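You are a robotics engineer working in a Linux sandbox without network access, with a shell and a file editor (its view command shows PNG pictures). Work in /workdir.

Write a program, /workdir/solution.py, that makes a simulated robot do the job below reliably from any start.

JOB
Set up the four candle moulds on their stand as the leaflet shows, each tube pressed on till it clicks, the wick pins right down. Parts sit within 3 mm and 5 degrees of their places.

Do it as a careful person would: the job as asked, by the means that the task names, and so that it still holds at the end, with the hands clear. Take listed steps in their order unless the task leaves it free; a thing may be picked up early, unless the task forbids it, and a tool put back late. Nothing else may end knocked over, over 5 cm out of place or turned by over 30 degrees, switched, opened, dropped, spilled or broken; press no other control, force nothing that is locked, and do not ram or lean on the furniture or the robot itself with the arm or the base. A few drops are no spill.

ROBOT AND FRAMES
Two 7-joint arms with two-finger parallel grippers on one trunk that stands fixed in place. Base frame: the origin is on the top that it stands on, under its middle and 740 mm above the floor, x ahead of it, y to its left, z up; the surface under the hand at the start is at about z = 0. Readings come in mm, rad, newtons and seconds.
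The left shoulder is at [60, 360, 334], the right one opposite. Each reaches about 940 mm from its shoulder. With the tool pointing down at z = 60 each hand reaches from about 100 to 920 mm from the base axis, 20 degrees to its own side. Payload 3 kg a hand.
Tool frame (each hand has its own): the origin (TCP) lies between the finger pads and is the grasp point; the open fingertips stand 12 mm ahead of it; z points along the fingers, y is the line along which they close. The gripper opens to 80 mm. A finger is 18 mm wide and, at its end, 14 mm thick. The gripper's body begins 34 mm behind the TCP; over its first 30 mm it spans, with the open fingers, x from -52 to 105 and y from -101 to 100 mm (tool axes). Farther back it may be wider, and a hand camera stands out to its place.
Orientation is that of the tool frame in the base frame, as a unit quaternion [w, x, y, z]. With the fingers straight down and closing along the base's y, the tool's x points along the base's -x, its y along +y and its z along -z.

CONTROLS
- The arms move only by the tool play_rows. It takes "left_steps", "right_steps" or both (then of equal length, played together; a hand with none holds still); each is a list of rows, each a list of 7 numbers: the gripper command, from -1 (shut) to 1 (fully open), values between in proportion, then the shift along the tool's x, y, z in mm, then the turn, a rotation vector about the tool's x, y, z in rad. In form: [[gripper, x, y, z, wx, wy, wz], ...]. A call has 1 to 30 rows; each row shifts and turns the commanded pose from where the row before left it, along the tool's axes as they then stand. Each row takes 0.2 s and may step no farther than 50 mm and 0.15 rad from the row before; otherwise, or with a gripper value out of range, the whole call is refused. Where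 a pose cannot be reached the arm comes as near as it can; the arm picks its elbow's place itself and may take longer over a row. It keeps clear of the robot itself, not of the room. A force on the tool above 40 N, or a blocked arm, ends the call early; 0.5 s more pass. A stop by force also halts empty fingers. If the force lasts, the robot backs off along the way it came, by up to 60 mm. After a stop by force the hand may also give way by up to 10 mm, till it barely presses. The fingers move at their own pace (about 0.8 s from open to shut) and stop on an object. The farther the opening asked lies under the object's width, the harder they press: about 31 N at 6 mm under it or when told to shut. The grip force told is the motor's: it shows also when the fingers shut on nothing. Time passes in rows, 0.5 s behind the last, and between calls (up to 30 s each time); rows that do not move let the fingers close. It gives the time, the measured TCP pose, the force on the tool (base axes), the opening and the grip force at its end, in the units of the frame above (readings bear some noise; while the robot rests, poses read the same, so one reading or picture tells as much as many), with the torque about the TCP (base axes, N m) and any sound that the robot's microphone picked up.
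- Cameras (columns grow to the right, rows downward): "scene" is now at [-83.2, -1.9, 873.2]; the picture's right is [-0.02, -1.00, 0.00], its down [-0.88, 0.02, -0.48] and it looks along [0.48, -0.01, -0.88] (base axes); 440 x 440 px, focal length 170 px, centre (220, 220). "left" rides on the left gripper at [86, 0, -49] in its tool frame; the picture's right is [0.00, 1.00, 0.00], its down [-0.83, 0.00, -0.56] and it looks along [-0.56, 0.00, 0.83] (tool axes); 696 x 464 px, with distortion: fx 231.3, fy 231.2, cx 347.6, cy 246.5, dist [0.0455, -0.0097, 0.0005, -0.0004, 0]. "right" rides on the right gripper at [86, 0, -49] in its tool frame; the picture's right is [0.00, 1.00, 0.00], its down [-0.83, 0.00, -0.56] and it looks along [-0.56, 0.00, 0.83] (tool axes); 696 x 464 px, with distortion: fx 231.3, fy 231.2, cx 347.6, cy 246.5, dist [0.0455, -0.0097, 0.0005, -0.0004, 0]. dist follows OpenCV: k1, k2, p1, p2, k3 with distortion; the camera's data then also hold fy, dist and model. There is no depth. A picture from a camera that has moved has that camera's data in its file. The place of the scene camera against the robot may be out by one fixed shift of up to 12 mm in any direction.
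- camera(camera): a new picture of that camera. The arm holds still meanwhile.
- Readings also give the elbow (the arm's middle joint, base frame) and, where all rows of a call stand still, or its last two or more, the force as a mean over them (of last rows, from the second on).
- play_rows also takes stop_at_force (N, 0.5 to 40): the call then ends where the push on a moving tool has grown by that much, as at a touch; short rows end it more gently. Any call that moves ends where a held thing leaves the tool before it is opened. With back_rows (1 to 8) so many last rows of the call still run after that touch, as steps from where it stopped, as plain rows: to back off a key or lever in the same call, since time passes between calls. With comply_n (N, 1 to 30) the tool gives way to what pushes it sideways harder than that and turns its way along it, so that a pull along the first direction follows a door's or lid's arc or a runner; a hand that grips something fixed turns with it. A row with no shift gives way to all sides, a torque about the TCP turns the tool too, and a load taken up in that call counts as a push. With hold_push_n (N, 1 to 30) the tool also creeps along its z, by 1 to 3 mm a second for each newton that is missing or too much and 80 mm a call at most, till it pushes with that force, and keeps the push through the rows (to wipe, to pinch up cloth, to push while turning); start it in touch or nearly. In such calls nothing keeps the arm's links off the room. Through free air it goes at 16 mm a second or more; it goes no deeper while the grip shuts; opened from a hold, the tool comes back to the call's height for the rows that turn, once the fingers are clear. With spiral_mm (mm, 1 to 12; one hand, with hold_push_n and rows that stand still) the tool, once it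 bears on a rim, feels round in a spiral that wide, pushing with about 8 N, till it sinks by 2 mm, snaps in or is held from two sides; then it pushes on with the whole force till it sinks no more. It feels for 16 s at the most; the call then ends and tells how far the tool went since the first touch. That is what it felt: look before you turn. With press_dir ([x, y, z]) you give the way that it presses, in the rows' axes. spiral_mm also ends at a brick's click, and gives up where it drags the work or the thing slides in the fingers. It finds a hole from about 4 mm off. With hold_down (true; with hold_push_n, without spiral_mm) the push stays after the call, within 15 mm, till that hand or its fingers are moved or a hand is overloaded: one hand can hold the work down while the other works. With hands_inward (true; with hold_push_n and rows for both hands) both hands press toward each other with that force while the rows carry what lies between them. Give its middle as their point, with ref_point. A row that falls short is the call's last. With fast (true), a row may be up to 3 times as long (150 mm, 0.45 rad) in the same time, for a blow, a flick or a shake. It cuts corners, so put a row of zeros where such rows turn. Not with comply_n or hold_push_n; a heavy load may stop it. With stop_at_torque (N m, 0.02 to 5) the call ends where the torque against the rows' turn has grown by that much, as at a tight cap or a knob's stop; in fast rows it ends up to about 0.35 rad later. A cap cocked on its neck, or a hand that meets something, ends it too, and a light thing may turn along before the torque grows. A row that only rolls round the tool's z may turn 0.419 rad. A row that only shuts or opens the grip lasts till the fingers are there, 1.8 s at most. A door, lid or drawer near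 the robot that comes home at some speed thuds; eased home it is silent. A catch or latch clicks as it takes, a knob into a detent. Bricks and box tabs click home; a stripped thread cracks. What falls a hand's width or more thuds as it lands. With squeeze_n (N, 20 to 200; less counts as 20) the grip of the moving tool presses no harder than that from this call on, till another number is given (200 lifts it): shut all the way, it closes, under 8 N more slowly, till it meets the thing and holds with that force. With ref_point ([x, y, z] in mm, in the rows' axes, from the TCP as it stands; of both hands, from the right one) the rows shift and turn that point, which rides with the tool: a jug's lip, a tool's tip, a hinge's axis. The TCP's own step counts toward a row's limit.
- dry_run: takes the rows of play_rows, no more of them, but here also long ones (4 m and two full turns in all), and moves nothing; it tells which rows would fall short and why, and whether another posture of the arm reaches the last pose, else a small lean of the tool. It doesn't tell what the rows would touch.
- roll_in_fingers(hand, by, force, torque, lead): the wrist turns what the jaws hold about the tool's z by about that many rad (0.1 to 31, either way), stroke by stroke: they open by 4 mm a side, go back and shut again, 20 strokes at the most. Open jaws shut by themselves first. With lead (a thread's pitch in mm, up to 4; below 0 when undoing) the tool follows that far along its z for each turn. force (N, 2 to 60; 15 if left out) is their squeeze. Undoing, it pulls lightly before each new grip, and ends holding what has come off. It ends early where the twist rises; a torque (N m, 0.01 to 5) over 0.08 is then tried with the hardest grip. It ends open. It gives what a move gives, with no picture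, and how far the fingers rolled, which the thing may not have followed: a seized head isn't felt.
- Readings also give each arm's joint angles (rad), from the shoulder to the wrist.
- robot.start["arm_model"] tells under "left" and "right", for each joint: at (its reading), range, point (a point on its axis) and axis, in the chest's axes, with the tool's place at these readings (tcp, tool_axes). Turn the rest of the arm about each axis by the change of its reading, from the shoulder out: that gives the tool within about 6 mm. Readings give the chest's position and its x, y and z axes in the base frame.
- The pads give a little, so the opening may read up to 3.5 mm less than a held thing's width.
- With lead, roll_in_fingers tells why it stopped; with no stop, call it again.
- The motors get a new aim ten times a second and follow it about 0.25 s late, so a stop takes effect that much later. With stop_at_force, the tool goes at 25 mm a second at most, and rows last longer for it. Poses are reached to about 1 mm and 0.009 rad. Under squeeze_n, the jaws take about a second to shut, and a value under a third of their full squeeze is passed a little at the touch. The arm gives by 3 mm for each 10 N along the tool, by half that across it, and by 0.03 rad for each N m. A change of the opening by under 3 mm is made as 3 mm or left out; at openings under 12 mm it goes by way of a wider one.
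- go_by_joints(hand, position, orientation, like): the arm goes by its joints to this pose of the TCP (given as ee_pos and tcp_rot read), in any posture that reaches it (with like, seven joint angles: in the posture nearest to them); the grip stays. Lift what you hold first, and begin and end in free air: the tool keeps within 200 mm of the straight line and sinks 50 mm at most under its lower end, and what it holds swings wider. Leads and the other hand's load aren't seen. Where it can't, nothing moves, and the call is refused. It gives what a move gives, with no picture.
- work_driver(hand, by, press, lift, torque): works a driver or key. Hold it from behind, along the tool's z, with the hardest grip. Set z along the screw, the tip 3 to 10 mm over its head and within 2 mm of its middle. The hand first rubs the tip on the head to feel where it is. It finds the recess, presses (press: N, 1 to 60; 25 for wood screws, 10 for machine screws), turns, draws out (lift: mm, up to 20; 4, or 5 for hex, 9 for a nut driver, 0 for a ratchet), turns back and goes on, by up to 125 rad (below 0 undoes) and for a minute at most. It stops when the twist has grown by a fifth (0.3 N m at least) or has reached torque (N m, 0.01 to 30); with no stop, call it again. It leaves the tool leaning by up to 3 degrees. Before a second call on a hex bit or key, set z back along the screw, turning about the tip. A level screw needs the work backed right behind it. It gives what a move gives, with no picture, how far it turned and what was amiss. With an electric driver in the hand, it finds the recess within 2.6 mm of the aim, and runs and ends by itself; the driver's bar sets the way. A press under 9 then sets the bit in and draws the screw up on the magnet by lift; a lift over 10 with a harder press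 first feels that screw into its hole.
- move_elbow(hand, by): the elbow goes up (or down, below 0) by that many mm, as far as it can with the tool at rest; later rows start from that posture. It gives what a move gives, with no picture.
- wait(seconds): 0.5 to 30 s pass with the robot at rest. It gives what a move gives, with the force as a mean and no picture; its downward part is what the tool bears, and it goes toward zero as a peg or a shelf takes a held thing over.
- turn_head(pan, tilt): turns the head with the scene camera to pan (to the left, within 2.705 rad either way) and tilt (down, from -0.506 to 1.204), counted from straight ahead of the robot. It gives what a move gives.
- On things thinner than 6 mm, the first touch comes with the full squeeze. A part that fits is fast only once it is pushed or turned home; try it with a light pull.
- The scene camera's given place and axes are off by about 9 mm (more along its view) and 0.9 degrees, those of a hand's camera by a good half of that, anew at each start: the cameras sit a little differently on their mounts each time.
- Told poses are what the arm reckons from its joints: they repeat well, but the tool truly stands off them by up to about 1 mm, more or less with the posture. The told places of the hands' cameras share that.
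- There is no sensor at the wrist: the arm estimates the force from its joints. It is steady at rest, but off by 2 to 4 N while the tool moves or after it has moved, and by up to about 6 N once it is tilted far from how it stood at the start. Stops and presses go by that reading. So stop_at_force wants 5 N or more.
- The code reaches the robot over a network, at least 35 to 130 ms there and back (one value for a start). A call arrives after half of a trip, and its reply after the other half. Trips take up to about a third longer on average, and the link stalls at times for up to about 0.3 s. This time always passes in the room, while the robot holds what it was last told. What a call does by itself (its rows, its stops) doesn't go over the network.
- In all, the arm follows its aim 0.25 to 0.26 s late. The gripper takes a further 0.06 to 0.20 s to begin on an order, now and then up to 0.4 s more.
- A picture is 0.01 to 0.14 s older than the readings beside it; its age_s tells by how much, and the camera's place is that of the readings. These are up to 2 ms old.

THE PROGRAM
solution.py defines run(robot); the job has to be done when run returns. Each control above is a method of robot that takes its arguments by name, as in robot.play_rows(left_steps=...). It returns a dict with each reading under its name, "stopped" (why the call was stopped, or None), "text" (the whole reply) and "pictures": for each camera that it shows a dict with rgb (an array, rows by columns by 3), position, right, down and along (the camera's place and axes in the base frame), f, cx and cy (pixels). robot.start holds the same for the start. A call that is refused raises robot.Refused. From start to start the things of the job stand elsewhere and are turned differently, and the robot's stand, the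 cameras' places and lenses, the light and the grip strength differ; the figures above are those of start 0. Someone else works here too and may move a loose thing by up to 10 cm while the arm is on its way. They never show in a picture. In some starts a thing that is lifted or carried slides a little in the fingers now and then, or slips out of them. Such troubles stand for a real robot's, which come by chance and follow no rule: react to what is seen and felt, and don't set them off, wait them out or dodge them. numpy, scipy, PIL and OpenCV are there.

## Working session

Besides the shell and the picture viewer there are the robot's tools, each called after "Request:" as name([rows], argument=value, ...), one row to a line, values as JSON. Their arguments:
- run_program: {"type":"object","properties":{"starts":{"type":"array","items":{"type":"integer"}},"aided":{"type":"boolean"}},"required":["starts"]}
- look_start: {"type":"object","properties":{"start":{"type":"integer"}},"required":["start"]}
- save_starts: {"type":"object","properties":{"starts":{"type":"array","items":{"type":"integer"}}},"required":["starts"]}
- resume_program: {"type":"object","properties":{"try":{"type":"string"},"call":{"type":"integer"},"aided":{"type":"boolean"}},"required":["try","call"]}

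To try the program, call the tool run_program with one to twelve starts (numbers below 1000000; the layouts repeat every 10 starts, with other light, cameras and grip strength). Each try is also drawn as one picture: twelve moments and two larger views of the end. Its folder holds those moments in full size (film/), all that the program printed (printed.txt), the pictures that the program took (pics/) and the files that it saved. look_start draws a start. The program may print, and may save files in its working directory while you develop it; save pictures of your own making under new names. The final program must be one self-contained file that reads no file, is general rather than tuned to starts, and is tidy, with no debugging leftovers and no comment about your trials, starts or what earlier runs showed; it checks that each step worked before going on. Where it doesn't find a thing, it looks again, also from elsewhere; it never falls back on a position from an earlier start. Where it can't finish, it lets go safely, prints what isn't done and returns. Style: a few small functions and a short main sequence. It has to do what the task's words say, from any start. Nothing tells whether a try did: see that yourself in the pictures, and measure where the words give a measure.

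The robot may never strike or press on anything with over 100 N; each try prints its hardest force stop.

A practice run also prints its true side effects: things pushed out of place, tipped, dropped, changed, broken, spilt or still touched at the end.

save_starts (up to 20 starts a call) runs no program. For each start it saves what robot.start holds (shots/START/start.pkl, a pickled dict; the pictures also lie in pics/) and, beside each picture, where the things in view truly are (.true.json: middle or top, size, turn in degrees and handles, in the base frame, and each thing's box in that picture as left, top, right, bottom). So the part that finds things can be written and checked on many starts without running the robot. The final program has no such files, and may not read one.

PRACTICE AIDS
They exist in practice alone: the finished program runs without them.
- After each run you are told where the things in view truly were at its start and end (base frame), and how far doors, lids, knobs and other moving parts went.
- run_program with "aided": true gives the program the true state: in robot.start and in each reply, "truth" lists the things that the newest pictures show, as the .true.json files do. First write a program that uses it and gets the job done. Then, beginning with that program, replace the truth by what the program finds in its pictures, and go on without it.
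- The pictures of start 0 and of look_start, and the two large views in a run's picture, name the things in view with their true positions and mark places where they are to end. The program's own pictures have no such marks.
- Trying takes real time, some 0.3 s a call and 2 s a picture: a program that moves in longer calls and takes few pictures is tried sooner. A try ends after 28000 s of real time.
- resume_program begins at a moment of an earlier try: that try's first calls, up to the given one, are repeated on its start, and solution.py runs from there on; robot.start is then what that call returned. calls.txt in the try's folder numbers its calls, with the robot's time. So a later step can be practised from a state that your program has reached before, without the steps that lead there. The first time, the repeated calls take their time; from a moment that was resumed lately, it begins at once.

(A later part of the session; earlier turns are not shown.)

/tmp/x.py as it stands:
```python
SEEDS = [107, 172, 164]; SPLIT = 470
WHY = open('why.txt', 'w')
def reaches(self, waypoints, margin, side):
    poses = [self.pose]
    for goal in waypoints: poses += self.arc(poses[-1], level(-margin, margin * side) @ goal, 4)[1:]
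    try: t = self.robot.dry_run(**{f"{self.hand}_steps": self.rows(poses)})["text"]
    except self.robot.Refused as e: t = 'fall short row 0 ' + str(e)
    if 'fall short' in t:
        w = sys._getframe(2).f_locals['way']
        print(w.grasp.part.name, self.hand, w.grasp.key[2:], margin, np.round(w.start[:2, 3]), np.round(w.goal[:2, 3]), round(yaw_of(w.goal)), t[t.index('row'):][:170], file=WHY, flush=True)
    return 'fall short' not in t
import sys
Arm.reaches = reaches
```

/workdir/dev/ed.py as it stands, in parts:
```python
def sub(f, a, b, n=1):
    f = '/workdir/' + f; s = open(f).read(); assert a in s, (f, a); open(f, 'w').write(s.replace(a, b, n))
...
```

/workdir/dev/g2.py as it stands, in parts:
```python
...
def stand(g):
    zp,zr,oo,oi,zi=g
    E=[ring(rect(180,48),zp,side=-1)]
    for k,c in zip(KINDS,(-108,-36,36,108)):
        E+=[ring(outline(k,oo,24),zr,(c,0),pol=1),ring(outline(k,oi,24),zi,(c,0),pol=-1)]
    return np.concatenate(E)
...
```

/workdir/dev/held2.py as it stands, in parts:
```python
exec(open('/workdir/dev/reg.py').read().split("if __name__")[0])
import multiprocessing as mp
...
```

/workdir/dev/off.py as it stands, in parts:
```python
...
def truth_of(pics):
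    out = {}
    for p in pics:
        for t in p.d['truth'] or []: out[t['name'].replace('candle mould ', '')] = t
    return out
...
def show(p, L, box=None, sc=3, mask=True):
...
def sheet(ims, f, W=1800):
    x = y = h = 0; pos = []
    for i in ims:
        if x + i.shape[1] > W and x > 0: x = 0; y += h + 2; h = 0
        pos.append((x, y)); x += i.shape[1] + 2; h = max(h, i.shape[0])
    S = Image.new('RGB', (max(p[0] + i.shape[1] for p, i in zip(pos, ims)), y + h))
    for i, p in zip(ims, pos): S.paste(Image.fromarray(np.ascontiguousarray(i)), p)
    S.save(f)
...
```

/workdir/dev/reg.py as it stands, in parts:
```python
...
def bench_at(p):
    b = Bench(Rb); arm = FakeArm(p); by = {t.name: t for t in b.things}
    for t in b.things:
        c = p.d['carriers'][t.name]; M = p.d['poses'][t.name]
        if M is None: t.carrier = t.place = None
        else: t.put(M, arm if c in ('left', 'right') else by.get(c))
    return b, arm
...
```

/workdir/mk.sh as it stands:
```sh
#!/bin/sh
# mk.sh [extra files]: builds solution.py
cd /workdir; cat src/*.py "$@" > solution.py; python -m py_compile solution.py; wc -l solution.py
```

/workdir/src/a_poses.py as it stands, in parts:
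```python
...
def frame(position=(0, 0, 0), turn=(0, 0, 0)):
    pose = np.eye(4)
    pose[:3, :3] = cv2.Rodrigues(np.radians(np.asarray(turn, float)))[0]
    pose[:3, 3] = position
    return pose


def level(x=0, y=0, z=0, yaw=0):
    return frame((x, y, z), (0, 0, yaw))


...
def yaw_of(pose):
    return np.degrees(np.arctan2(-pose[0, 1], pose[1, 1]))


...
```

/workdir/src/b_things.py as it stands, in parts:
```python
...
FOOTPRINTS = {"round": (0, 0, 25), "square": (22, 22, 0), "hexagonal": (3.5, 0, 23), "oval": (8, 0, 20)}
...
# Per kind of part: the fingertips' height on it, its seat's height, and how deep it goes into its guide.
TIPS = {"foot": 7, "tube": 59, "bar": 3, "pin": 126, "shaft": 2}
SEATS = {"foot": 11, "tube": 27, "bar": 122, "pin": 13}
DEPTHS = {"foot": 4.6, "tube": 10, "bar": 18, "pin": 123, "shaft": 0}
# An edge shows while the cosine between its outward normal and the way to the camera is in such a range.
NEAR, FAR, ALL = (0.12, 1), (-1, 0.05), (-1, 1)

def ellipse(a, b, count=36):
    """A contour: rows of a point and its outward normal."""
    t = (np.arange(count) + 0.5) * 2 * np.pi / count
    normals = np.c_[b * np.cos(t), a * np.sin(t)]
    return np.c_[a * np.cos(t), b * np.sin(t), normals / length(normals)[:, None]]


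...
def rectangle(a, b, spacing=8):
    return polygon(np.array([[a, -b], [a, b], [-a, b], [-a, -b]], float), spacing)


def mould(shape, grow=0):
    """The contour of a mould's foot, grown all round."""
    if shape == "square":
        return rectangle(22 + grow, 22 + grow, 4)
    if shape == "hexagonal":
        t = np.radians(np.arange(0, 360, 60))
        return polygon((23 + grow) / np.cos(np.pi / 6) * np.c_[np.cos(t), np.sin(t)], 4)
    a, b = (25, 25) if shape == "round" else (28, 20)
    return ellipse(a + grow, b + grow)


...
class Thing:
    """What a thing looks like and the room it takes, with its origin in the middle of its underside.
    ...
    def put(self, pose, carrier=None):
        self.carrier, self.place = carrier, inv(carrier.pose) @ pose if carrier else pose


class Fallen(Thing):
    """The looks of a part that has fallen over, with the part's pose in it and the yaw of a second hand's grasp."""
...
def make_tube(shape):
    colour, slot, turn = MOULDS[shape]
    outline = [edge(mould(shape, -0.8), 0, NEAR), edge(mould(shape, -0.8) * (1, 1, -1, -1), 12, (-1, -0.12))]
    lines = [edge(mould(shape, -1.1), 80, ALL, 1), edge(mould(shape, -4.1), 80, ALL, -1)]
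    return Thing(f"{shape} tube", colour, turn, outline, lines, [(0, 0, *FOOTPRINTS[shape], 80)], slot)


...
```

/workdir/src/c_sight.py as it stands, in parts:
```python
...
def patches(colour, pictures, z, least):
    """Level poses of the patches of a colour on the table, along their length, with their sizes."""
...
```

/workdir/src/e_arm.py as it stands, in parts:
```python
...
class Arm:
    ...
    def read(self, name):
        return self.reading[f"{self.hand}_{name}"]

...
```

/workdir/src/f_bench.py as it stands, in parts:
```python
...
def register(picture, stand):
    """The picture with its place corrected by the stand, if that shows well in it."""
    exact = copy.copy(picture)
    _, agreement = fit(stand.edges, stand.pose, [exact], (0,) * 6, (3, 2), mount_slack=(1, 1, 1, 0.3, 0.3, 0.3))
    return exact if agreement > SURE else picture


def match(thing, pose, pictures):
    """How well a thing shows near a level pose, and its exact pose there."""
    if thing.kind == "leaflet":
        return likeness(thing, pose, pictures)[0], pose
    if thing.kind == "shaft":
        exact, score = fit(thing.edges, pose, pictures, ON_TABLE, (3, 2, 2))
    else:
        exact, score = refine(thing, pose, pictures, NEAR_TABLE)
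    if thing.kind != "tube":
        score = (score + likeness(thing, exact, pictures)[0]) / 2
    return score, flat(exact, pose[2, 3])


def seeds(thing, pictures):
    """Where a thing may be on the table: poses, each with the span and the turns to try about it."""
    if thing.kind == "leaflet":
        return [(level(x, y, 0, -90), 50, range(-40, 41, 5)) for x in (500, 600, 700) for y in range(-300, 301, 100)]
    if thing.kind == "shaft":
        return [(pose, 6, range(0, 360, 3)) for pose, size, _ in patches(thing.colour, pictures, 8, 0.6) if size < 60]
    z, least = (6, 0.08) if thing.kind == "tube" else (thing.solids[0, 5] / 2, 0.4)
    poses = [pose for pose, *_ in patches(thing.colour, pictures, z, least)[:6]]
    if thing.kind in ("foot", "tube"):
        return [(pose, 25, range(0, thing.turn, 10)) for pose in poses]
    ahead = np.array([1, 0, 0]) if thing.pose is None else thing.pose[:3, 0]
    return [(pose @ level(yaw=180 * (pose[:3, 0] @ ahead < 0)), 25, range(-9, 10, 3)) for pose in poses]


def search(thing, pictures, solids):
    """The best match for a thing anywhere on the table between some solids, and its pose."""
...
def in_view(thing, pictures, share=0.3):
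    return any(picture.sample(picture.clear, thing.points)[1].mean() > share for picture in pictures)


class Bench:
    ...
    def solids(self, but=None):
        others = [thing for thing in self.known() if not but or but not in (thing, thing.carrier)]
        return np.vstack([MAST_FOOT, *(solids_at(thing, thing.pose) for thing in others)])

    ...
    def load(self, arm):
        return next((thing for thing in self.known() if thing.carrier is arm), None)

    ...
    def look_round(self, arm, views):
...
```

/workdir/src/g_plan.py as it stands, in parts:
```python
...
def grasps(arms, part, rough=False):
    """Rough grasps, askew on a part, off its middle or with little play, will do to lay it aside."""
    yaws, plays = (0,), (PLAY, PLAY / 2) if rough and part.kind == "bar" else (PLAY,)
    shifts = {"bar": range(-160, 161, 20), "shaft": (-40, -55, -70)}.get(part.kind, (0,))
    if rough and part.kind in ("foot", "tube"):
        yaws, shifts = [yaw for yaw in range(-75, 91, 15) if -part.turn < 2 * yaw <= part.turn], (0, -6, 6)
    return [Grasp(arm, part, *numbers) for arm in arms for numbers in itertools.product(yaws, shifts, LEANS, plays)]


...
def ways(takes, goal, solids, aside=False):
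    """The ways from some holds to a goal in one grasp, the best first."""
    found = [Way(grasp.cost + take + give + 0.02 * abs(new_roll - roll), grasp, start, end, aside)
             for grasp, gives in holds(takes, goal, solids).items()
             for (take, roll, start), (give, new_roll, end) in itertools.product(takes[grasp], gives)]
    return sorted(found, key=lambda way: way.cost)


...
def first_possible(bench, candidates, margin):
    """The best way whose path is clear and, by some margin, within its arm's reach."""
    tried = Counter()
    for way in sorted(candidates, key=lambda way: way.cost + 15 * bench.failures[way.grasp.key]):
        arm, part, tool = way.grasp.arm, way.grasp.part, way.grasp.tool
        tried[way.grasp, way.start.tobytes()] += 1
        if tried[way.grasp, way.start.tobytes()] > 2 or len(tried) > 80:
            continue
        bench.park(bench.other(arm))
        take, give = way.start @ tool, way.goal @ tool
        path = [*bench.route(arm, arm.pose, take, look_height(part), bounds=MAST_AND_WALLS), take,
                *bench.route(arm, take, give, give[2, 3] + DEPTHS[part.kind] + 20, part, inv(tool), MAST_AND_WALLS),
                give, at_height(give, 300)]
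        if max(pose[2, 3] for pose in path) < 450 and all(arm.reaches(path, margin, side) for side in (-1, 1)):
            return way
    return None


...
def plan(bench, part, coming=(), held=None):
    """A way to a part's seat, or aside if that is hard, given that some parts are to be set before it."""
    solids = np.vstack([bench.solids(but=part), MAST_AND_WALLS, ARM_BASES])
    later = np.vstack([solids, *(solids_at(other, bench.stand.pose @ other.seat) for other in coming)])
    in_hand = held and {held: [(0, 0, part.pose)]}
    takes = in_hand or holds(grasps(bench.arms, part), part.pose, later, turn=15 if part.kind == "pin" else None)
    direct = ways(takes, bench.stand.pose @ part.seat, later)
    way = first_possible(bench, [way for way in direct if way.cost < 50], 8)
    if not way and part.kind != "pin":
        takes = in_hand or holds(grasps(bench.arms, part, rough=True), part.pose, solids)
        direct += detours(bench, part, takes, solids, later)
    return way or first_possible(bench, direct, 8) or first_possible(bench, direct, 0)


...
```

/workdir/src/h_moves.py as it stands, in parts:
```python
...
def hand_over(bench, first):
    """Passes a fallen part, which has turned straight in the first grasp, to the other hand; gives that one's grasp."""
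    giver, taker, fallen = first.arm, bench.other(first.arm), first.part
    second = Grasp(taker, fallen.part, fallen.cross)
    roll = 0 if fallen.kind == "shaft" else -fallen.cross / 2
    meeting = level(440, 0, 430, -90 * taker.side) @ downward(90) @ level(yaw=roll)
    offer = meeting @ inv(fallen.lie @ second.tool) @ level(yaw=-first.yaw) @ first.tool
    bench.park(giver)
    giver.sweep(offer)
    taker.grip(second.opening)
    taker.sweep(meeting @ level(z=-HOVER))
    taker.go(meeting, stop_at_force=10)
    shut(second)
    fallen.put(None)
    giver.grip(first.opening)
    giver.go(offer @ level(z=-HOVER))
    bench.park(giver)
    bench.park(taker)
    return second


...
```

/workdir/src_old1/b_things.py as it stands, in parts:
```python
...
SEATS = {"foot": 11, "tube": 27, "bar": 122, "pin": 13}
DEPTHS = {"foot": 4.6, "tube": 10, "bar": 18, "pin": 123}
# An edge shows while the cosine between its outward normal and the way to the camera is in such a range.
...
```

```bash
cd /workdir; cat src/z_*.py; cat dev/trace.py dev/drop.py dev/off.py dev/reg.py
```

```text
# ---------------------------------------------------------------- the job

def choose(bench, parts, coming):
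    """A way for the first of the parts that has one."""
    for part in parts:
        way = plan(bench, part, coming) if part.pose is not None else plan_pick_up(bench, part.fallen)
        if way:
            return way
    return None


def carry_out(bench, way):
    if take(bench, way):
        if isinstance(way.grasp.part, Fallen):
            grasp = hand_over(bench, way.grasp)
            way = plan(bench, grasp.part, held=grasp)
            if not way:
                raise NotDone(f"there is no way on for the {grasp.part.name}")
        deliver(bench, way)


def work(bench, parts, coming=()):
    """Moves the parts to their seats, in any order; if others are coming first, only out of their way."""
    for _ in range(3 * len(parts) + 3):
        left = [part for part in parts if not part.done]
        if not left:
            return
        for arm in bench.arms:
            bench.straighten(arm)
        way = choose(bench, left, coming)
        if coming and not (way and way.aside):
            return
        if not way:
            raise NotDone(f"there is no way to move the {left[0].name}")
        try:
            carry_out(bench, way)
        except NotDone:
            bench.failures[way.grasp.key] += 1
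            raise
    raise NotDone(f"the {left[0].name} does not get to its seat")


def withdraw(bench):
    for arm in bench.arms:
        let_go(bench, arm)
    for arm in bench.arms:
        try:
            bench.park(arm)
        except NotDone:
            arm.swing(arm.rest, arm.read("joint angles"))
            bench.park(arm)


def set_up(bench):
    withdraw(bench)
    bench.survey()
    work(bench, bench.feet)
    work(bench, [bench.bar], coming=bench.tubes)
    work(bench, bench.tubes)
    work(bench, [bench.bar])
    work(bench, bench.pins)


def run(robot):
    bench = Bench(robot)
    for _ in range(8):
        try:
            set_up(bench)
            break
        except (NotDone, robot.Refused) as trouble:
            print(f"Trouble: {trouble}.")
    with suppress(NotDone, robot.Refused):
        withdraw(bench)
    left = [part.name for part in bench.parts if not part.done]
    print(f"Not set up: {', '.join(left)}." if left else "All four moulds are set up.")


# ---- development tracer
import re, pickle, sys, functools, traceback, time
np.set_printoptions(precision=1, suppress=True, linewidth=200)
LOG = open('log.txt', 'w'); T = dict(t=0, depth=0, n=0, truth=None, calls=0, bench=None)
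def log(*a): print(f"{T['t']:6.1f} #{T['calls']:<4d}" + ' ' * T['depth'], *a, file=LOG, flush=True)
def brief(x):
    if isinstance(x, Thing): return x.name
    if isinstance(x, Arm): return x.hand
    if isinstance(x, Grasp): return f'{x.arm.hand} {x.key[2:]}'
    if isinstance(x, Way):
        G = x.grasp; g = between(downward(), level(yaw=-yaw_of(G.tool)) @ G.tool)
        return f'<{G.part.name} {G.arm.hand} cost {x.cost:.0f} lean {-g[4]:.0f} shift {G.tool[0,3]:.0f} askew {yaw_of(G.tool):.0f} {brief(x.start @ G.tool)} -> {brief(x.goal @ G.tool)}{" ASIDE" * x.aside}>'
    if isinstance(x, np.ndarray) and x.shape == (4, 4): return f'{x[:3, 3]}@{yaw_of(x):.1f}'
    if isinstance(x, (float, np.floating)): return f'{x:.2f}'
    if isinstance(x, (tuple, list)): return '(' + ', '.join(brief(v) for v in x[:6]) + ')'
    if isinstance(x, (Bench, Picture)): return ''
    return str(x)[:60]
def traced(f, args=True, skip=False):
    @functools.wraps(f)
    def g(*a, **k):
        if not skip: log(f.__name__, *(map(brief, a) if args else ()))
        T['depth'] += 1
        try: r = f(*a, **k)
        except Exception as e:
            T['depth'] -= 1
            if not getattr(e, 'told', 0): log('RAISED in', f.__name__, repr(e)); e.told = 1
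            raise
        T['depth'] -= 1
        if r is not None: log(f.__name__, *(map(brief, a) if skip and args else ()), '=>', brief(r))
        return r
    return g
ELB = open('elbow.txt', 'w')
class Spy:
    def __init__(self, robot): self.robot, self.start, self.Refused = robot, robot.start, robot.Refused
    def __getattr__(self, name):
        def call(*a, **k):
            r = getattr(self.robot, name)(*a, **k); T['calls'] += 1; T['t'] = r.get('time_s', T['t'])
            if 'left the tool' in str(r.get('stopped')): log('LOSS', round(T['t'] - T.get('gt', 0), 1), 's after grip at', T.get('gp'), 'truth', [(t['name'], t['centre'], t['tilt']) for t in r.get('truth') or [] if t['tilt'] > 3])
            if name == 'camera': T['shot'] = r['pictures'][k['camera']]; T['truth'] = r.get('truth')
            if 'left_elbow' in r:
                h = k.get('hand') or ('left' if 'left_steps' in k else 'right'); T['ey'] = max(T.get('ey', 0), r['left_elbow'][1], -r['right_elbow'][1])
                print(T['calls'], name, h, r[h + '_ee_pos'], r[h + '_elbow'], r[h + '_joint angles'], file=ELB, flush=True)
            odd = [l for l in r['text'].split('\n') if l and not l.startswith(('left', 'right', 'chest', 'head', 'time', 'stops so'))]
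            if name == 'dry_run':
                if 'fall short' in r['text']: T.setdefault('dry', []).append(r['text'][0] + re.search(r'row (\d+)', r['text'])[1] + ('O' if 'other arm' in r['text'] else 'B' if "s body" in r['text'] else 'R'))
            elif name != 'camera' and (odd or T.get('loud')):
                h = 'left' if 'left_steps' in k else 'right'
                log('~', r[h + '_ee_pos'], r[h + '_force'], r[h + '_width'], *[o.split('(the readings')[0].split('; the commanded')[0].replace('the force on the tool changed by as much as was asked', 'touch') for o in odd])
            return r
        return call
_snap = Arm.snap
def snap(self):
    p = _snap(self); d = dict(T['shot']); b = T['bench']
    d.update(truth=T['truth'], cam=self.hand, tool=self.pose, width=self.read('width'), mount=self.mount, poses={t.name: t.pose for t in b.things + b.known()}, carriers={t.name: brief(t.carrier) for t in b.things + b.known()})
    tag = sys._getframe(1).f_code.co_name; pickle.dump(d, open(f"p{T['n']:03d}_{self.hand}_{tag}.pkl", 'wb')); T['n'] += 1
    return p
Arm.snap = snap
FITS = open('fits.pkl', 'wb')
def spy_fit(f0):
    def g(x, pose, pictures, *a, **k):
        r = f0(x, pose, pictures, *a, **k); f = sys._getframe(1); who = f.f_code.co_name
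        if who not in ('match', 'register', 'calibrate', '<genexpr>', 'refine', 'weigh_up') or (who == 'match' and sys._getframe(2).f_code.co_name == 'locate'):
            th = x if isinstance(x, Thing) else (T['bench'].bar if who == 'seat_of' else None) or f.f_locals.get('stand') or f.f_locals.get('thing') or f.f_locals.get('part'); name = th.name.replace('stand', 'candle mould stand') if th else ''
            tr = [(t['centre'], t['yaw'], t['tilt'], t['foot_top_z'][0]) for t in T['truth'] or [] if t['name'] == name or (name.endswith('pin') and t['name'] == 'wick pin' and length(np.array(t['centre'][:2]) - r[0][:2, 3]) < 15)]
            log(f"fit{T['n'] - 1}", who, th and th.name, between(pose, r[0]), f'agree {r[1]:.2f}', brief(r[0]), *tr)
            pickle.dump((T['n'] - 1, name, getattr(x, 'edges', x), r[0]), FITS); FITS.flush()
        return r
    return g
fit, refine = spy_fit(fit), spy_fit(refine)
_weigh = weigh_up
def weigh_up(part, picture):
    q = part.pose; _weigh(part, picture); r = part.pose
    tr = [(t['centre'][:2], t['foot_top_z'][0], t['yaw'], t['tilt']) for t in T['truth'] or [] if t['name'] == part.name or (part.kind == 'pin' and t['name'] == 'wick pin' and length(np.array(t['centre'][:2]) - r[:2, 3]) < 20)]
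    log(f"fit{T['n'] - 1} weigh", between(q, r), brief(r), *tr); pickle.dump((T['n'] - 1, part.name, part.edges, r), FITS); FITS.flush()
_go = Arm.go
def go(self, goal, **k):
    try: _go(self, goal, **k)
    except NotDone: log('GO FAILED', self.hand, brief(goal), between(goal, self.pose), self.read('joint angles'), self.read('force'), [l for l in self.reading['text'].split('\n') if 'reach' in l]); raise
    if sys._getframe(1).f_code.co_name == 'settle': T.setdefault('miss', []).append(between(goal, self.pose))
Arm.go = go
_init = Bench.__init__
def init(self, robot):
    _init(self, robot); T['bench'] = self
    st = globals().get('STATE')
    if st is None: return
    by = {t.name: t for t in self.things}; T['calls'] = globals().get('CALL', st['calls'])
    for k, (place, c) in st['things'].items(): by[k].place, by[k].carrier = None if place is None else np.array(place), by.get(c); by[k].done = c == 'stand'
    for a, (m, o) in zip(self.arms, st['arms']): a.mount, a.opening = np.array(m), o
    for k, v in globals().get('FALLEN', {}).items(): by[k].fallen.put(np.array(v)); by[k].source = copy.copy(by[k].fallen)
    for k in globals().get('LOST', ()): by[k].source = copy.copy(by[k]); by[k].put(None); globals().pop('STATE', None)
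Bench.__init__ = init
_put = Thing.put
def put(self, pose, carrier=None):
    who = sys._getframe(1).f_code.co_name
    if who == 'follow': log('MOVED', self.name, brief(self.pose), '->', brief(pose), f"{sys._getframe(1).f_locals['better']:.2f}")
    if who == 'find': log('FOUND', self.name, brief(pose), brief(carrier), [(f'{s:.2f}', l.name[:5], brief(c)) for s, _, c, l in sys._getframe(1).f_locals['found']])
    _put(self, pose, carrier)
Thing.put = put
_press = press
def press(*a):
    T['loud'] = 0
    try: return _press(*a)
    finally: T['loud'] = 0
for name in ('carry_out', 'withdraw', 'hand_over', 'deliver'): globals()[name] = traced(globals()[name])
for name in ('lower', 'seated', 'press'): globals()[name] = traced(globals()[name], False, True)
_grip = Arm.grip
def grip(self, o):
    w = _grip(self, o)
    if o == 0: T['gt'], T['gp'] = T['t'], self.read('ee_pos')
    return w
Arm.grip = grip
Arm.swing = traced(Arm.swing)
Arm.grip = traced(Arm.grip, skip=True)
Bench.survey = traced(Bench.survey)
_carry = carry_out
def carry_out(bench, way):
    if any(p.done and p.name == globals().get('STOP') for p in bench.parts): raise SystemExit
    if T.get('dry'): log('DRY', len(T['dry']), dict(Counter(T.pop('dry'))))
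    open(f"fallen_{T['calls']}.py", 'w').write('FALLEN = ' + repr({t.name: t.fallen.pose.tolist() for t in bench.parts if t.fallen and t.fallen.pose is not None}) + '\n') if any(isinstance(t, Fallen) for t in bench.known()) else 0
    st = dict(things={t.name: (None if t.place is None else t.place.tolist(), getattr(t.carrier, 'name', None)) for t in bench.things}, arms=[(a.mount.tolist(), a.opening) for a in bench.arms], calls=T['calls'])
    open(f"state_{T['calls']}.py", 'w').write('STATE = ' + repr(st) + '\n')
    return _carry(bench, way)
_survey, _withdraw = Bench.survey, withdraw
def survey(self):
    if globals().pop('STATE', None) is None: _survey(self)
Bench.survey = survey
def withdraw(bench):
    if 'STATE' not in globals(): _withdraw(bench)
_run = run
def run(robot):
    try: _run(Spy(robot))
    except SystemExit: pass
    except Exception: log(traceback.format_exc()); print(traceback.format_exc()[-600:])
    log('END', time.process_time(), 'elbow y', T.get('ey'))

_take = take
def take(bench, way):
    if not _take(bench, way): return False
    arm, part = way.grasp.arm, way.grasp.part
    if DROPS.get(part.name):
        up, dx, dy, *tilt = DROPS[part.name].pop(0); log('DROP', part.name, up, dx, dy, tilt)
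        arm.go(raised(arm.pose, up))
        arm.play(arm.rows([level(dx * t, dy * t) @ arm.pose @ frame(turn=(0, sum(tilt) * t, 0)) for t in np.linspace(0, 1, 13)]))
        arm.grip(80); arm.robot.wait(seconds=3); arm.snap(); arm.grip(0)
        log('TRUTH', [(t['name'], t['centre'], t['yaw'], t['tilt']) for t in T['truth'] or [] if t['tilt'] > 3 or t['name'] == part.name])
        raise NotDone('test drop')
    return True
import glob, pickle, time, sys
from PIL import Image
import os
exec(''.join(open(f).read() for f in sorted(glob.glob('/workdir/src/*.py'))))
np.set_printoptions(precision=2, suppress=True, linewidth=170)
def load(f, mount=None):
    d = pickle.load(open(f, 'rb'))
    p = Picture(d, d.get('mount', np.eye(4)) if mount is None else mount); p.d = d; p.name = f.split('/')[-1]
    return p.without(moved(d['tool'], c) for c in fingers(d['width']))
def truth_of(pics):
    out = {}
    for p in pics:
        for t in p.d['truth'] or []: out[t['name'].replace('candle mould ', '')] = t
    return out
def terr(pose, t, sym=180):
    return np.r_[pose[:2, 3] - t['centre'][:2], (yaw_of(pose) - t['yaw'] + sym / 2) % sym - sym / 2]
def show(p, L, box=None, sc=3, mask=True):
    im = (cv2.cvtColor(p.lab, cv2.COLOR_Lab2RGB) * 255).clip(0, 255).astype(np.uint8)
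    if mask: im[p.clear == 0] //= 2
    uv = np.concatenate([p.project(moved(M, E[p.facing(E, M), :3])) for E, M in L] + [np.zeros((0, 2))])
    if box is None:
        ok = uv[(uv > 0).all(1) & (uv < (696, 464)).all(1)]
        if not len(ok): ok = np.array([[340, 230.]])
        lo = np.clip(ok.min(0) - 14, 0, [680, 450]).astype(int); hi = np.clip(ok.max(0) + 14, lo + 10, [696, 464]).astype(int); box = (*lo, *hi)
    im = cv2.resize(im[box[1]:box[3], box[0]:box[2]], None, fx=sc, fy=sc, interpolation=cv2.INTER_CUBIC)
    for u in uv:
        q = (u - box[:2] + .5) * sc - .5
        if abs(q).max() < 1e4: cv2.circle(im, (int(round(q[0])), int(round(q[1]))), 1 if sc > 1.5 else 0, (0, 255, 255), -1)
    return im[::-1, ::-1]
def sheet(ims, f, W=1800):
    x = y = h = 0; pos = []
    for i in ims:
        if x + i.shape[1] > W and x > 0: x = 0; y += h + 2; h = 0
        pos.append((x, y)); x += i.shape[1] + 2; h = max(h, i.shape[0])
    S = Image.new('RGB', (max(p[0] + i.shape[1] for p, i in zip(pos, ims)), y + h))
    for i, p in zip(ims, pos): S.paste(Image.fromarray(np.ascontiguousarray(i)), p)
    S.save(f)
STARTS = (0, 1, 2, 3, 4, 5, 6, 7, 8, 9, 11, 16)
# reg.py glob... : re-runs the close fits on saved pictures
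exec(open('/workdir/dev/off.py').read())
from collections import defaultdict
class Rb: start = {}
class FakeArm:
    def __init__(s, p): s.p = p; s.pose = p.d['tool']
    def snap(s): return s.p
def bench_at(p):
    b = Bench(Rb); arm = FakeArm(p); by = {t.name: t for t in b.things}
    for t in b.things:
        c = p.d['carriers'][t.name]; M = p.d['poses'][t.name]
        if M is None: t.carrier = t.place = None
        else: t.put(M, arm if c in ('left', 'right') else by.get(c))
    return b, arm
def true_of(p, t, pose):
    c = [x for x in p.d['truth'] or [] if x['name'].replace('candle mould ', '') == t.name or (t.kind == 'pin' and x['name'] == 'wick pin')]
    if c:
        x = min(c, key=lambda x: length(np.array([*x['centre'][:2], x['foot_top_z'][0]]) - pose[:3, 3])); return np.array([*x['centre'][:2], x['foot_top_z'][0]])
if __name__ == '__main__':
  S = defaultdict(list)
  for f in sorted(sum((glob.glob(f'runs/{g}/p*.pkl') for g in sys.argv[1:]), [])):
    tag = f.split('_')[-1][:-4]
    if tag not in ('take', 'aim'): continue
    p = load(f); b, arm = bench_at(p); n = f.split('/')[1] + ':' + p.name[1:4]
    if tag == 'take':
        t = min((t for t in b.things if t.pose is not None and not t.carrier and t.kind not in ('stand', 'leaflet')), key=lambda t: beside(arm.pose[None, :2, 3], solids_at(t, t.pose)).min())
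        sc, q = match(t, t.pose, [p]); tr = true_of(p, t, q)
        if tr is not None: S[t.kind, 'high' if arm.pose[2, 3] > 195 else 'low'].append((length(q[:2, 3] - tr[:2]), sc, n))
    else:
        t = b.load(arm)
        try: g = aim(b, t, np.eye(4))
        except NotDone: print(n, 'no stand'); continue
        seat = (g @ t.place)[:3, 3]; tr = true_of(p, t, t.pose); ts = true_of(p, b.stand, b.stand.pose)
        if tr is None or ts is None: continue
        tseat = ts + b.stand.pose[:3, :3] @ t.seat[:3, 3]; e = (t.pose[:3, 3] - seat) - (tr - tseat)
        S['aim ' + t.kind, 'high' if tr[2] - tseat[2] > DEPTHS[t.kind] + 16 else 'low'].append((length(e[:2]), e[2], n))
  for k, v in sorted(S.items()):
    a = np.array([x[:2] for x in v]); print(k, len(v), f'err med {np.median(a[:,0]):.1f} max {a[:,0].max():.1f} {max(v)[2]} | 2nd min {a[:,1].min():.2f} {min(v, key=lambda x: x[1])[2]} med {np.median(a[:,1]):.2f} max {a[:,1].max():.2f} {max(v, key=lambda x: x[1])[2] if "aim" in k[0] else ""}')
```

View /workdir/v/lying.png

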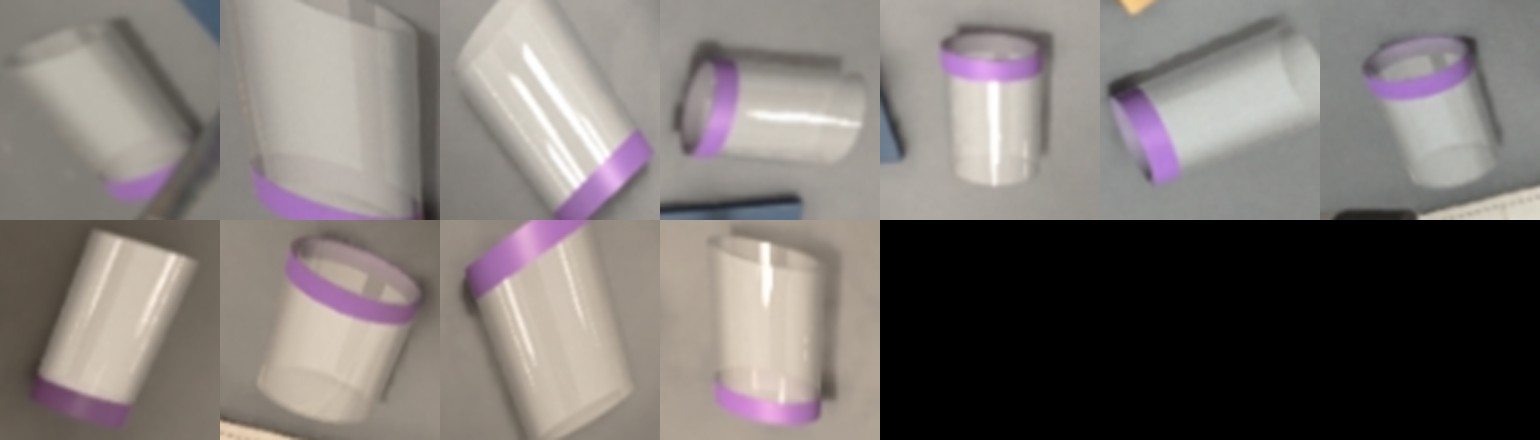

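```bash
cd /workdir; ls runs/034_start133 | grep -v pkl | head -40; ls runs/034_start133/*.pkl | tail -40 | xargs -n1 basename | tr '\n' ' '; grep -n -B12 -A8 LOSS runs/034_start133/log.txt | cut -c1-220 | head -60; grep -n -B8 -A4 LOSS runs/034_start136/log.txt | cut -c1-220 | head -40
```

```text
calls.txt
elbow.txt
film
film.png
log.txt
pics
printed.txt
solution.py
state_128.py
state_148.py
state_155.py
state_186.py
state_251.py
state_278.py
state_339.py
state_371.py
state_408.py
state_442.py
state_478.py
state_70.py
p126_right_look_round.pkl p127_right_look_round.pkl p128_left_look_round.pkl p129_left_look_round.pkl p130_left_look_round.pkl p131_right_look_round.pkl p132_right_look_round.pkl p133_right_look_round.pkl p134_left_look_round.pkl p135_left_look_round.pkl p136_left_look_round.pkl p137_left_look_round.pkl p138_left_look_round.pkl p139_right_look_round.pkl p140_right_look_round.pkl p141_right_look_round.pkl p142_right_look_round.pkl p143_right_look_round.pkl p144_left_look_round.pkl p145_left_look_round.pkl p146_left_look_round.pkl p147_right_look_round.pkl p148_right_look_round.pkl p149_right_look_round.pkl p150_left_look_round.pkl p151_left_look_round.pkl p152_left_look_round.pkl p153_left_look_round.pkl p154_left_look_round.pkl p155_right_look_round.pkl p156_right_look_round.pkl p157_right_look_round.pkl p158_right_look_round.pkl p159_right_look_round.pkl p160_left_look_round.pkl p161_left_look_round.pkl p162_left_look_round.pkl p163_right_look_round.pkl p164_right_look_round.pkl p165_right_look_round.pkl 157- 497.7 #460    fit51 locate_stand stand [ 0.1 -0.1  0.  -0.   0.  -0.1] agree 0.81 [295.6   4.    0. ]@-84.5 ([295.0, 4.0, 70.0], -84.0, 0, 0.0)
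158- 500.5 #462     ~ [299.5, -32.4, 101.4] [0.2, 1.1, 1.3] 43.7 stopped in row 6 (left hand): touch
159- 500.5 #462    lower => 1.61
160- 505.2 #468     ~ [299.2, -32.9, 100.1] [-2.6, 7.0, 24.2] 43.7 heard: snap
161- 506.0 #469    press => True
162- 507.4 #470    grip left 58.40 => 58.80
163- 515.5 #478  carry_out  <oval tube right cost 24 lean -0 shift 0 askew -0 [ 378.4 -249.2   71. ]@85.4 -> [ 306.  -103.5   98. ]@95.5>
164- 516.8 #479   grip right 52.25 => 52.60
165- 521.2 #483   fit52 match oval tube [ 0.2 -0.4 -0.7  0.   0.  -0.3] agree 0.99 [ 378.8 -249.    -0.7]@85.0 ([378.0, -249.0, 40.0], -95.0, 0, 0.0)
166- 522.7 #485   fit53 match oval tube [-0.3 -0.1 -0.4  0.   0.  -0. ] agree 0.95 [ 378.9 -249.3   -0.4]@85.0 ([378.0, -249.0, 40.0], -95.0, 0, 0.0)
167- 527.2 #488   grip right 0 => 37.40
168- 528.4 #489   deliver  <oval tube right cost 24 lean -0 shift 0 askew -0 [ 378.4 -249.2   71. ]@85.4 -> [ 306.  -103.5   98. ]@95.5>
169: 529.7 #490    LOSS 2.5 s after grip at [379.6, -249.3, 70.8] truth [('oval tube', [306.0, -242.0, 22.0], 93)]
170- 529.7 #490    ~ [379.0, -249.4, 226.0] [0.8, 0.6, 2.5] 0.0 stopped in row 4 (right hand): the held thing left the tool
171- 529.7 #490    GO FAILED right [ 378.8 -249.4  226. ]@84.9 [-0.  -0.2  0.   0.1 -0.1 -0.2] [0.438, -0.499, -0.115, 2.869, -0.082, 0.766, -1.089] [0.8, 0.6, 2.5] []
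172- 529.7 #490   RAISED in deliver NotDone('a part slipped out of the right hand')
173- 529.7 #490  withdraw 
174- 530.7 #491   grip left 72.80 => 72.70
175- 534.0 #494   grip right 14.00 => 14.00
176- 539.7 #498  survey 
177- 659.9 #593  RAISED in survey NotDone('the oval tube was not found')
95- 238.9 #268     fit35 locate_stand stand [-0.4 -0.2 -0.3 -0.1 -0.  -0.1] agree 0.92 [256.6   0.9  -0.3]@-98.5 ([257.0, 0.0, 70.0], -99.0, 0, 0.0)
96- 238.9 #268    seated => True
97- 252.0 #303  DRY 2 {'r10O': 1, 'r8O': 1}
98- 252.0 #303  carry_out  <wick bar left cost 106 lean 10 shift 140 askew -0 [143.4  89.5  16.4]@85.8 -> [419.  141.   16.4]@-45.0 ASIDE>
99- 270.4 #304   grip left 39.80 => 40.00
100- 282.8 #312   fit36 match wick bar [-0.7 -1.8  0.4  0.   0.   0.1] agree 0.87 [134.9 -50.9   0.4]@85.9 ([133.0, -51.0, 7.0], -94.0, 0, 0.0)
101- 284.7 #314   fit37 match wick bar [-0.8  0.3  0.5  0.   0.  -0.1] agree 0.93 [134.5 -51.7   0.5]@85.9 ([133.0, -51.0, 7.0], -94.0, 0, 0.0)
102- 289.3 #317   grip left 0 => 25.70
103: 290.5 #318   LOSS 1.2 s after grip at [144.0, 88.2, 16.3] truth []
104- 290.5 #318   ~ [144.1, 88.0, 36.7] [1.3, 1.6, -0.3] 0.0 stopped in row 3 (left hand): the held thing left the tool
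105- 290.5 #318   GO FAILED left [144.   88.2  36.3]@85.9 [ 0.1 -0.1 -0.4  0.   0.2 -0. ] [1.395, 0.152, -0.131, 2.936, -0.183, 0.22, -3.337] [1.3, 1.6, -0.3] []
106- 290.5 #318  RAISED in carry_out NotDone('a part slipped out of the left hand')
107- 290.5 #318  withdraw 
--
167- 558.4 #610    press => True
168- 560.2 #611    grip left 58.40 => 58.70
169- 568.1 #619  carry_out  <oval tube right cost 30 lean -10 shift 0 askew -0 [ 406.4 -215.7   72.4]@70.9 -> [ 241.7 -106.4   99.6]@81.8>
170- 570.0 #620   grip right 52.25 => 52.70
171- 574.2 #624   fit63 match oval tube [-0.7  0.8 -0.5  0.   0.  -0.2] agree 0.93 [ 405.4 -216.1   -0.5]@70.7 ([406.0, -217.0, 40.0], -109.0, 0, 0.0)
172- 575.6 #626   fit64 match oval tube [ 0.1  0.1 -0.3  0.   0.   0. ] agree 0.98 [ 405.3 -216.    -0.3]@70.7 ([406.0, -217.0, 40.0], -109.0, 0, 0.0)
173- 580.1 #629   grip right 0 => 37.40
174- 581.2 #630   deliver  <oval tube right cost 30 lean -10 shift 0 askew -0 [ 406.4 -215.7   72.4]@70.9 -> [ 241.7 -106.4   99.6]@81.8>
175: 583.3 #632    LOSS 3.2 s after grip at [405.0, -216.5, 72.7] truth [('oval tube', [395.0, -168.0, 19.0], 89)]
176- 583.3 #632    ~ [328.2, -148.2, 128.7] [2.4, 0.4, 0.0] 0.0 stopped in row 3 (right hand): the held thing left the tool
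177- 583.3 #632    GO FAILED right [ 328.1 -147.3  128.1]@76.1 [ 0.9 -0.3 -0.4  0.3 -0.2 -0.4] [0.565, -0.119, 0.133, 2.819, -0.166, 0.583, -0.494] [2.4, 0.4, 0.0] []
178- 583.3 #632   RAISED in deliver NotDone('a part slipped out of the right hand')
179- 583.3 #632  withdraw 
```

```bash
cd /workdir; rm -rf src_old4; cp -r src src_old4; cat dev/ed.py; cat > /tmp/e.py <<'EOF'
exec(open('/workdir/dev/ed.py').read())
sub('src/b_things.py', '''"pin": 126, "shaft": 2}''', '''"pin": 126, "shaft": 2, "band": 10}''')
sub('src/b_things.py', '''"pin": 123, "shaft": 0}''', '''"pin": 123}''')
sub('src/g_plan.py', '''give[2, 3] + DEPTHS[part.kind] + 20''', '''give[2, 3] + DEPTHS.get(part.kind, 0) + 20''')
sub('src/b_things.py', '''def mould(shape, grow=0):''', '''def mould(shape, grow=0, spacing=4):''')
sub('src/b_things.py', '''rectangle(22 + grow, 22 + grow, 4)''', '''rectangle(22 + grow, 22 + grow, spacing)''')
sub('src/b_things.py', '''np.c_[np.cos(t), np.sin(t)], 4)''', '''np.c_[np.cos(t), np.sin(t)], spacing)''')
sub('src/b_things.py', '''    return Thing(f"{shape} tube", colour, turn, outline, lines, [(0, 0, *FOOTPRINTS[shape], 80)], slot)
''', '''    tube = Thing(f"{shape} tube", colour, turn, outline, lines, [(0, 0, *FOOTPRINTS[shape], 80)], slot)
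    tube.fallen = lay_down(tube, shape)
    return tube


def lay_down(tube, shape):
    """The looks of a tube on its side: along x, with its coloured band over the origin."""
    section, normals = mould(shape, -0.8, spacing=0.5)[:, :2], ellipse(1, 1)[:, :2]
    half_width, axis = section.max(axis=0)
    upper = [(y, z + axis) for y, z, _, up in mould(shape, -0.8) if up > 0.45]
    outermost = section[np.argmax(normals @ section.T, axis=1)] + (0, axis)
    rings = [np.array([(x, *point, np.sign(x), 0, 0, *ALL, 0) for point in upper]) for x in (-6, 6, 74)]
    walls = [np.array([(x, *point, 0, *normal, *GRAZING, 0) for point, normal in zip(outermost, normals)])
             for x in range(0, 71, 5)]
    return Fallen(tube, frame((-6, 0, axis), (0, 90, 0)) @ level(yaw=90), 90, f"fallen {tube.name}'s band", 360,
                  rings[:2] + walls[:1], rings[2:] + walls[2:], [(34, 0, 40, half_width, 0, 2 * axis)])
''')
sub('src/b_things.py', '''NEAR, FAR, ALL = (0.12, 1), (-1, 0.05), (-1, 1)''', '''NEAR, FAR, GRAZING, ALL = (0.12, 1), (-1, 0.05), (-0.09, 0.09), (-1, 1)''')
sub('src/f_bench.py', '''    z, least = (6, 0.08) if thing.kind == "tube" else (thing.solids[0, 5] / 2, 0.4)
    poses = [pose for pose, *_ in patches(thing.colour, pictures, z, least)[:6]]
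    if thing.kind in ("foot", "tube"):
        return [(pose, 25, range(0, thing.turn, 10)) for pose in poses]
''', '''    z, least = {"tube": (6, 0.08), "band": (32, 0.08)}.get(thing.kind, (thing.solids[0, 5] / 2, 0.4))
    poses = [pose for pose, *_ in patches(thing.colour, pictures, z, least)[:6]]
    if thing.kind in ("foot", "tube", "band"):
        turns = range(0, min(thing.turn, 180), 10)
        return [(pose @ level(yaw=end), 25, turns) for pose in poses for end in range(0, thing.turn, 180)]
''')
sub('src/f_bench.py', '''    if thing.kind != "tube":
''', '''    if thing.kind not in ("tube", "band"):
''')
sub('src/g_plan.py', '''"shaft": (-40, -55, -70)}''', '''"shaft": (-40, -55, -70), "band": (8, 16)}''')
sub('src/h_moves.py', '''    roll = 0 if fallen.kind == "shaft" else -fallen.cross / 2''', '''    roll = -fallen.cross / 2 if fallen.kind == "foot" else 0''')
EOF
python /tmp/e.py
cat > dev/t8.py <<'EOF'
exec(open('/workdir/dev/reg.py').read().split("if __name__")[0])
ims = []
for run in sys.argv[1:]:
    fs = sorted(glob.glob(f'runs/{run}/p*look_round.pkl'))[-16:-6]
    P = [load(f) for f in fs]; b, arm = bench_at(P[-1]); P = [register(p, b.stand) for p in P]
    tr = [t for t in truth_of(P).values() if 'tube' in t['name'] and t['tilt'] > 40]
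    for t in tr:
        tube = next(x for x in b.tubes if x.name == t['name']); tube.put(None); tube.fallen.put(None); t0 = time.time()
        s0, q0 = search(tube, P, b.solids()); s, q = search(tube.fallen, P, b.solids())
        print(run, t['name'], t['centre'], t['yaw'], f'upright {s0:.2f} lying {s:.2f}', (q @ level(34))[:3, 3], yaw_of(q), f'flipped {match(tube.fallen, q @ level(yaw=180), P)[0]:.2f}', f'{time.time() - t0:.1f}s')
        tube.fallen.put(q); V = [p for p in P if in_view(tube.fallen, [p], 0.7)]
        print('  single', [f'{match(tube.fallen, q, [p])[0]:.2f}' for p in V])
        ims += [show(p, [(tube.fallen.edges, q)], sc=2.2) for p in V[:5]]
sheet(ims, 'v/a.png', 1500)
EOF
python dev/t8.py 034_start133 034_start136
```

```text
def sub(f, a, b, n=1):
    f = '/workdir/' + f; s = open(f).read(); assert a in s, (f, a); open(f, 'w').write(s.replace(a, b, n))
def between_(f, a, b, new):
    f = '/workdir/' + f; s = open(f).read(); i = s.index(a); j = s.index(b, i + 1) if b else len(s); open(f, 'w').write(s[:i] + new + s[j:])
034_start133 oval tube [305.0, -243.0, 19.0] -96.0 upright 0.03 lying 0.65 [ 306.   -244.18    0.  ] 173.95088116940602 flipped 0.36 0.6s
  single ['0.66', '0.63', '0.63', '0.73', '0.64', '0.73', '0.71']
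034_start136 oval tube [390.0, -166.0, 19.0] -105.0 upright 0.14 lying 0.76 [ 391.47 -163.98    0.  ] -14.139563102078954 flipped 0.43 0.7s
  single ['0.73', '0.79', '0.64', '0.60', '0.87', '0.57', '1.00', '0.70']
```

View /workdir/v/a.png

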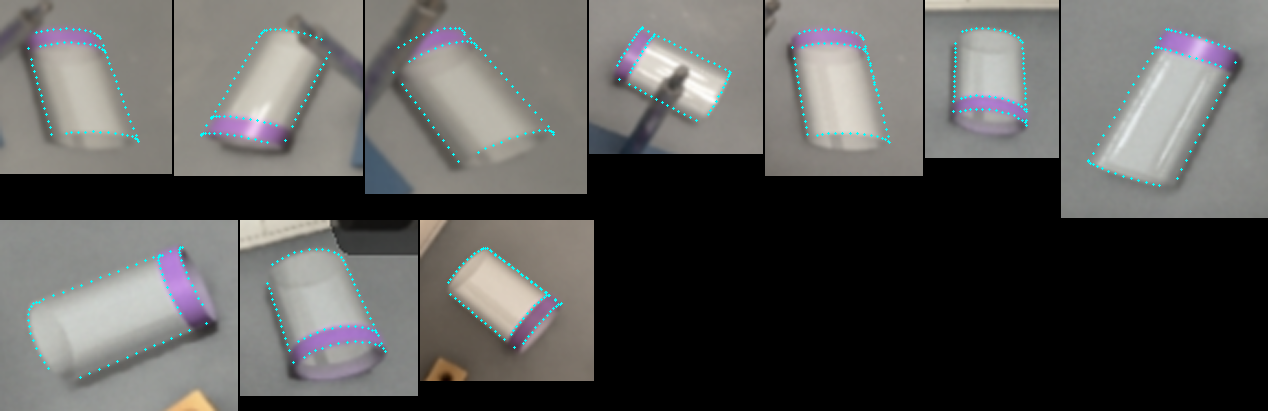

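```bash
cd /workdir; cat > /tmp/e.py <<'EOF'
exec(open('/workdir/dev/ed.py').read())
sub('src/b_things.py', '''*GRAZING, 0)''', '''*GRAZING, 1)''')
sub('src/b_things.py', '''mould(shape, -0.8, spacing=0.5)''', '''mould(shape, -1, spacing=0.5)''')
sub('src/g_plan.py', '''    direct = ways(takes, bench.stand.pose @ part.seat, later)
''', '''    direct = ways(takes, bench.stand.pose @ part.seat, later) if not held or part.kind == "pin" else []
''')
EOF
python /tmp/e.py; python dev/t8.py 034_start133 034_start136
printf "LOST=['oval tube']\nCALL=490\n" > /tmp/x.py; ./mk.sh dev/trace.py runs/034_start133/state_478.py /tmp/x.py
```

```text
034_start133 oval tube [305.0, -243.0, 19.0] -96.0 upright 0.03 lying 0.65 [ 306.01 -244.05    0.  ] 173.84835001977657 flipped 0.35 0.6s
  single ['0.64', '0.66', '0.59', '0.70', '0.61', '0.71', '0.53']
034_start136 oval tube [390.0, -166.0, 19.0] -105.0 upright 0.14 lying 0.72 [ 391.49 -163.88    0.  ] -14.227382879339745 flipped 0.40 0.6s
  single ['0.64', '0.76', '0.67', '0.60', '0.85', '0.59', '0.97', '0.56']
1344 solution.py
```

Request:
resume_program(try="034_start133", call=490, aided=true)

```text
start 133: the program ran to its end; ended at 1278 s after 632 calls; force stops 0; side effects: none; picture: runs/035_start133/film.png
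truly, at the start (base frame, mm): candle mould stand middle [295.0, 4.0, 70.0], turned -84.0 degrees; round foot middle [367.0, 261.0, 13.0], turned -105.0 degrees; square foot middle [231.0, 233.0, 13.0], turned -66.0 degrees; hexagonal foot middle [368.0, 382.0, 13.0], turned -125.0 degrees; oval foot middle [267.0, 342.0, 13.0], turned -117.0 degrees; wick bar middle [168.0, -20.0, 7.0], turned -80.0 degrees; wick pin middle [461.0, 369.0, 77.0], turned -55.0 degrees; wick pin middle [483.0, 336.0, 77.0], turned -55.0 degrees; wick pin middle [506.0, 303.0, 77.0], turned -55.0 degrees; wick pin middle [529.0, 270.0, 77.0], turned -55.0 degrees; round tube middle [226.0, -276.0, 40.0], turned -111.0 degrees; square tube middle [348.0, -346.0, 40.0], turned -98.0 degrees; hexagonal tube middle [309.0, -253.0, 40.0], turned -91.0 degrees; oval tube middle [378.0, -249.0, 40.0], turned -95.0 degrees; leaflet middle [578.0, -11.0, 133.0], turned -108.0 degrees; pin block middle [495.0, 318.0, 25.0], turned -55.0 degrees
truly, at the end (base frame, mm): candle mould stand middle [295.0, 4.0, 70.0], turned -84.0 degrees; round foot middle [284.0, 112.0, 24.0], turned -134.0 degrees; square foot middle [292.0, 40.0, 24.0], turned -84.0 degrees; hexagonal foot middle [299.0, -31.0, 24.0], turned 156.0 degrees; oval foot middle [306.0, -103.0, 24.0], turned -84.0 degrees; wick bar middle [295.0, 5.0, 129.0], turned -84.0 degrees; wick pin middle [299.0, -30.0, 84.0], turned -84.0 degrees; wick pin middle [305.0, -103.0, 84.0], turned -99.0 degrees; round tube middle [284.0, 112.0, 67.0], turned -156.0 degrees; square tube middle [292.0, 40.0, 67.0], turned 5.0 degrees; hexagonal tube middle [299.0, -31.0, 67.0], turned -144.0 degrees; oval tube middle [306.0, -103.0, 67.0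], turned -85.0 degrees; pin block middle [495.0, 318.0, 25.0], turned -55.0 degrees; square candle middle [660.0, -510.0, 41.0], turned -70.0 degrees; hexagonal candle middle [660.0, -430.0, 41.0], turned -90.0 degrees
Trouble: the fallen oval tube's band was not seen.
Trouble: the fallen oval tube's band was not seen.
Trouble: the fallen oval tube's band was not seen.
Trouble: the fallen oval tube's band was not seen.
All four moulds are set up.
```

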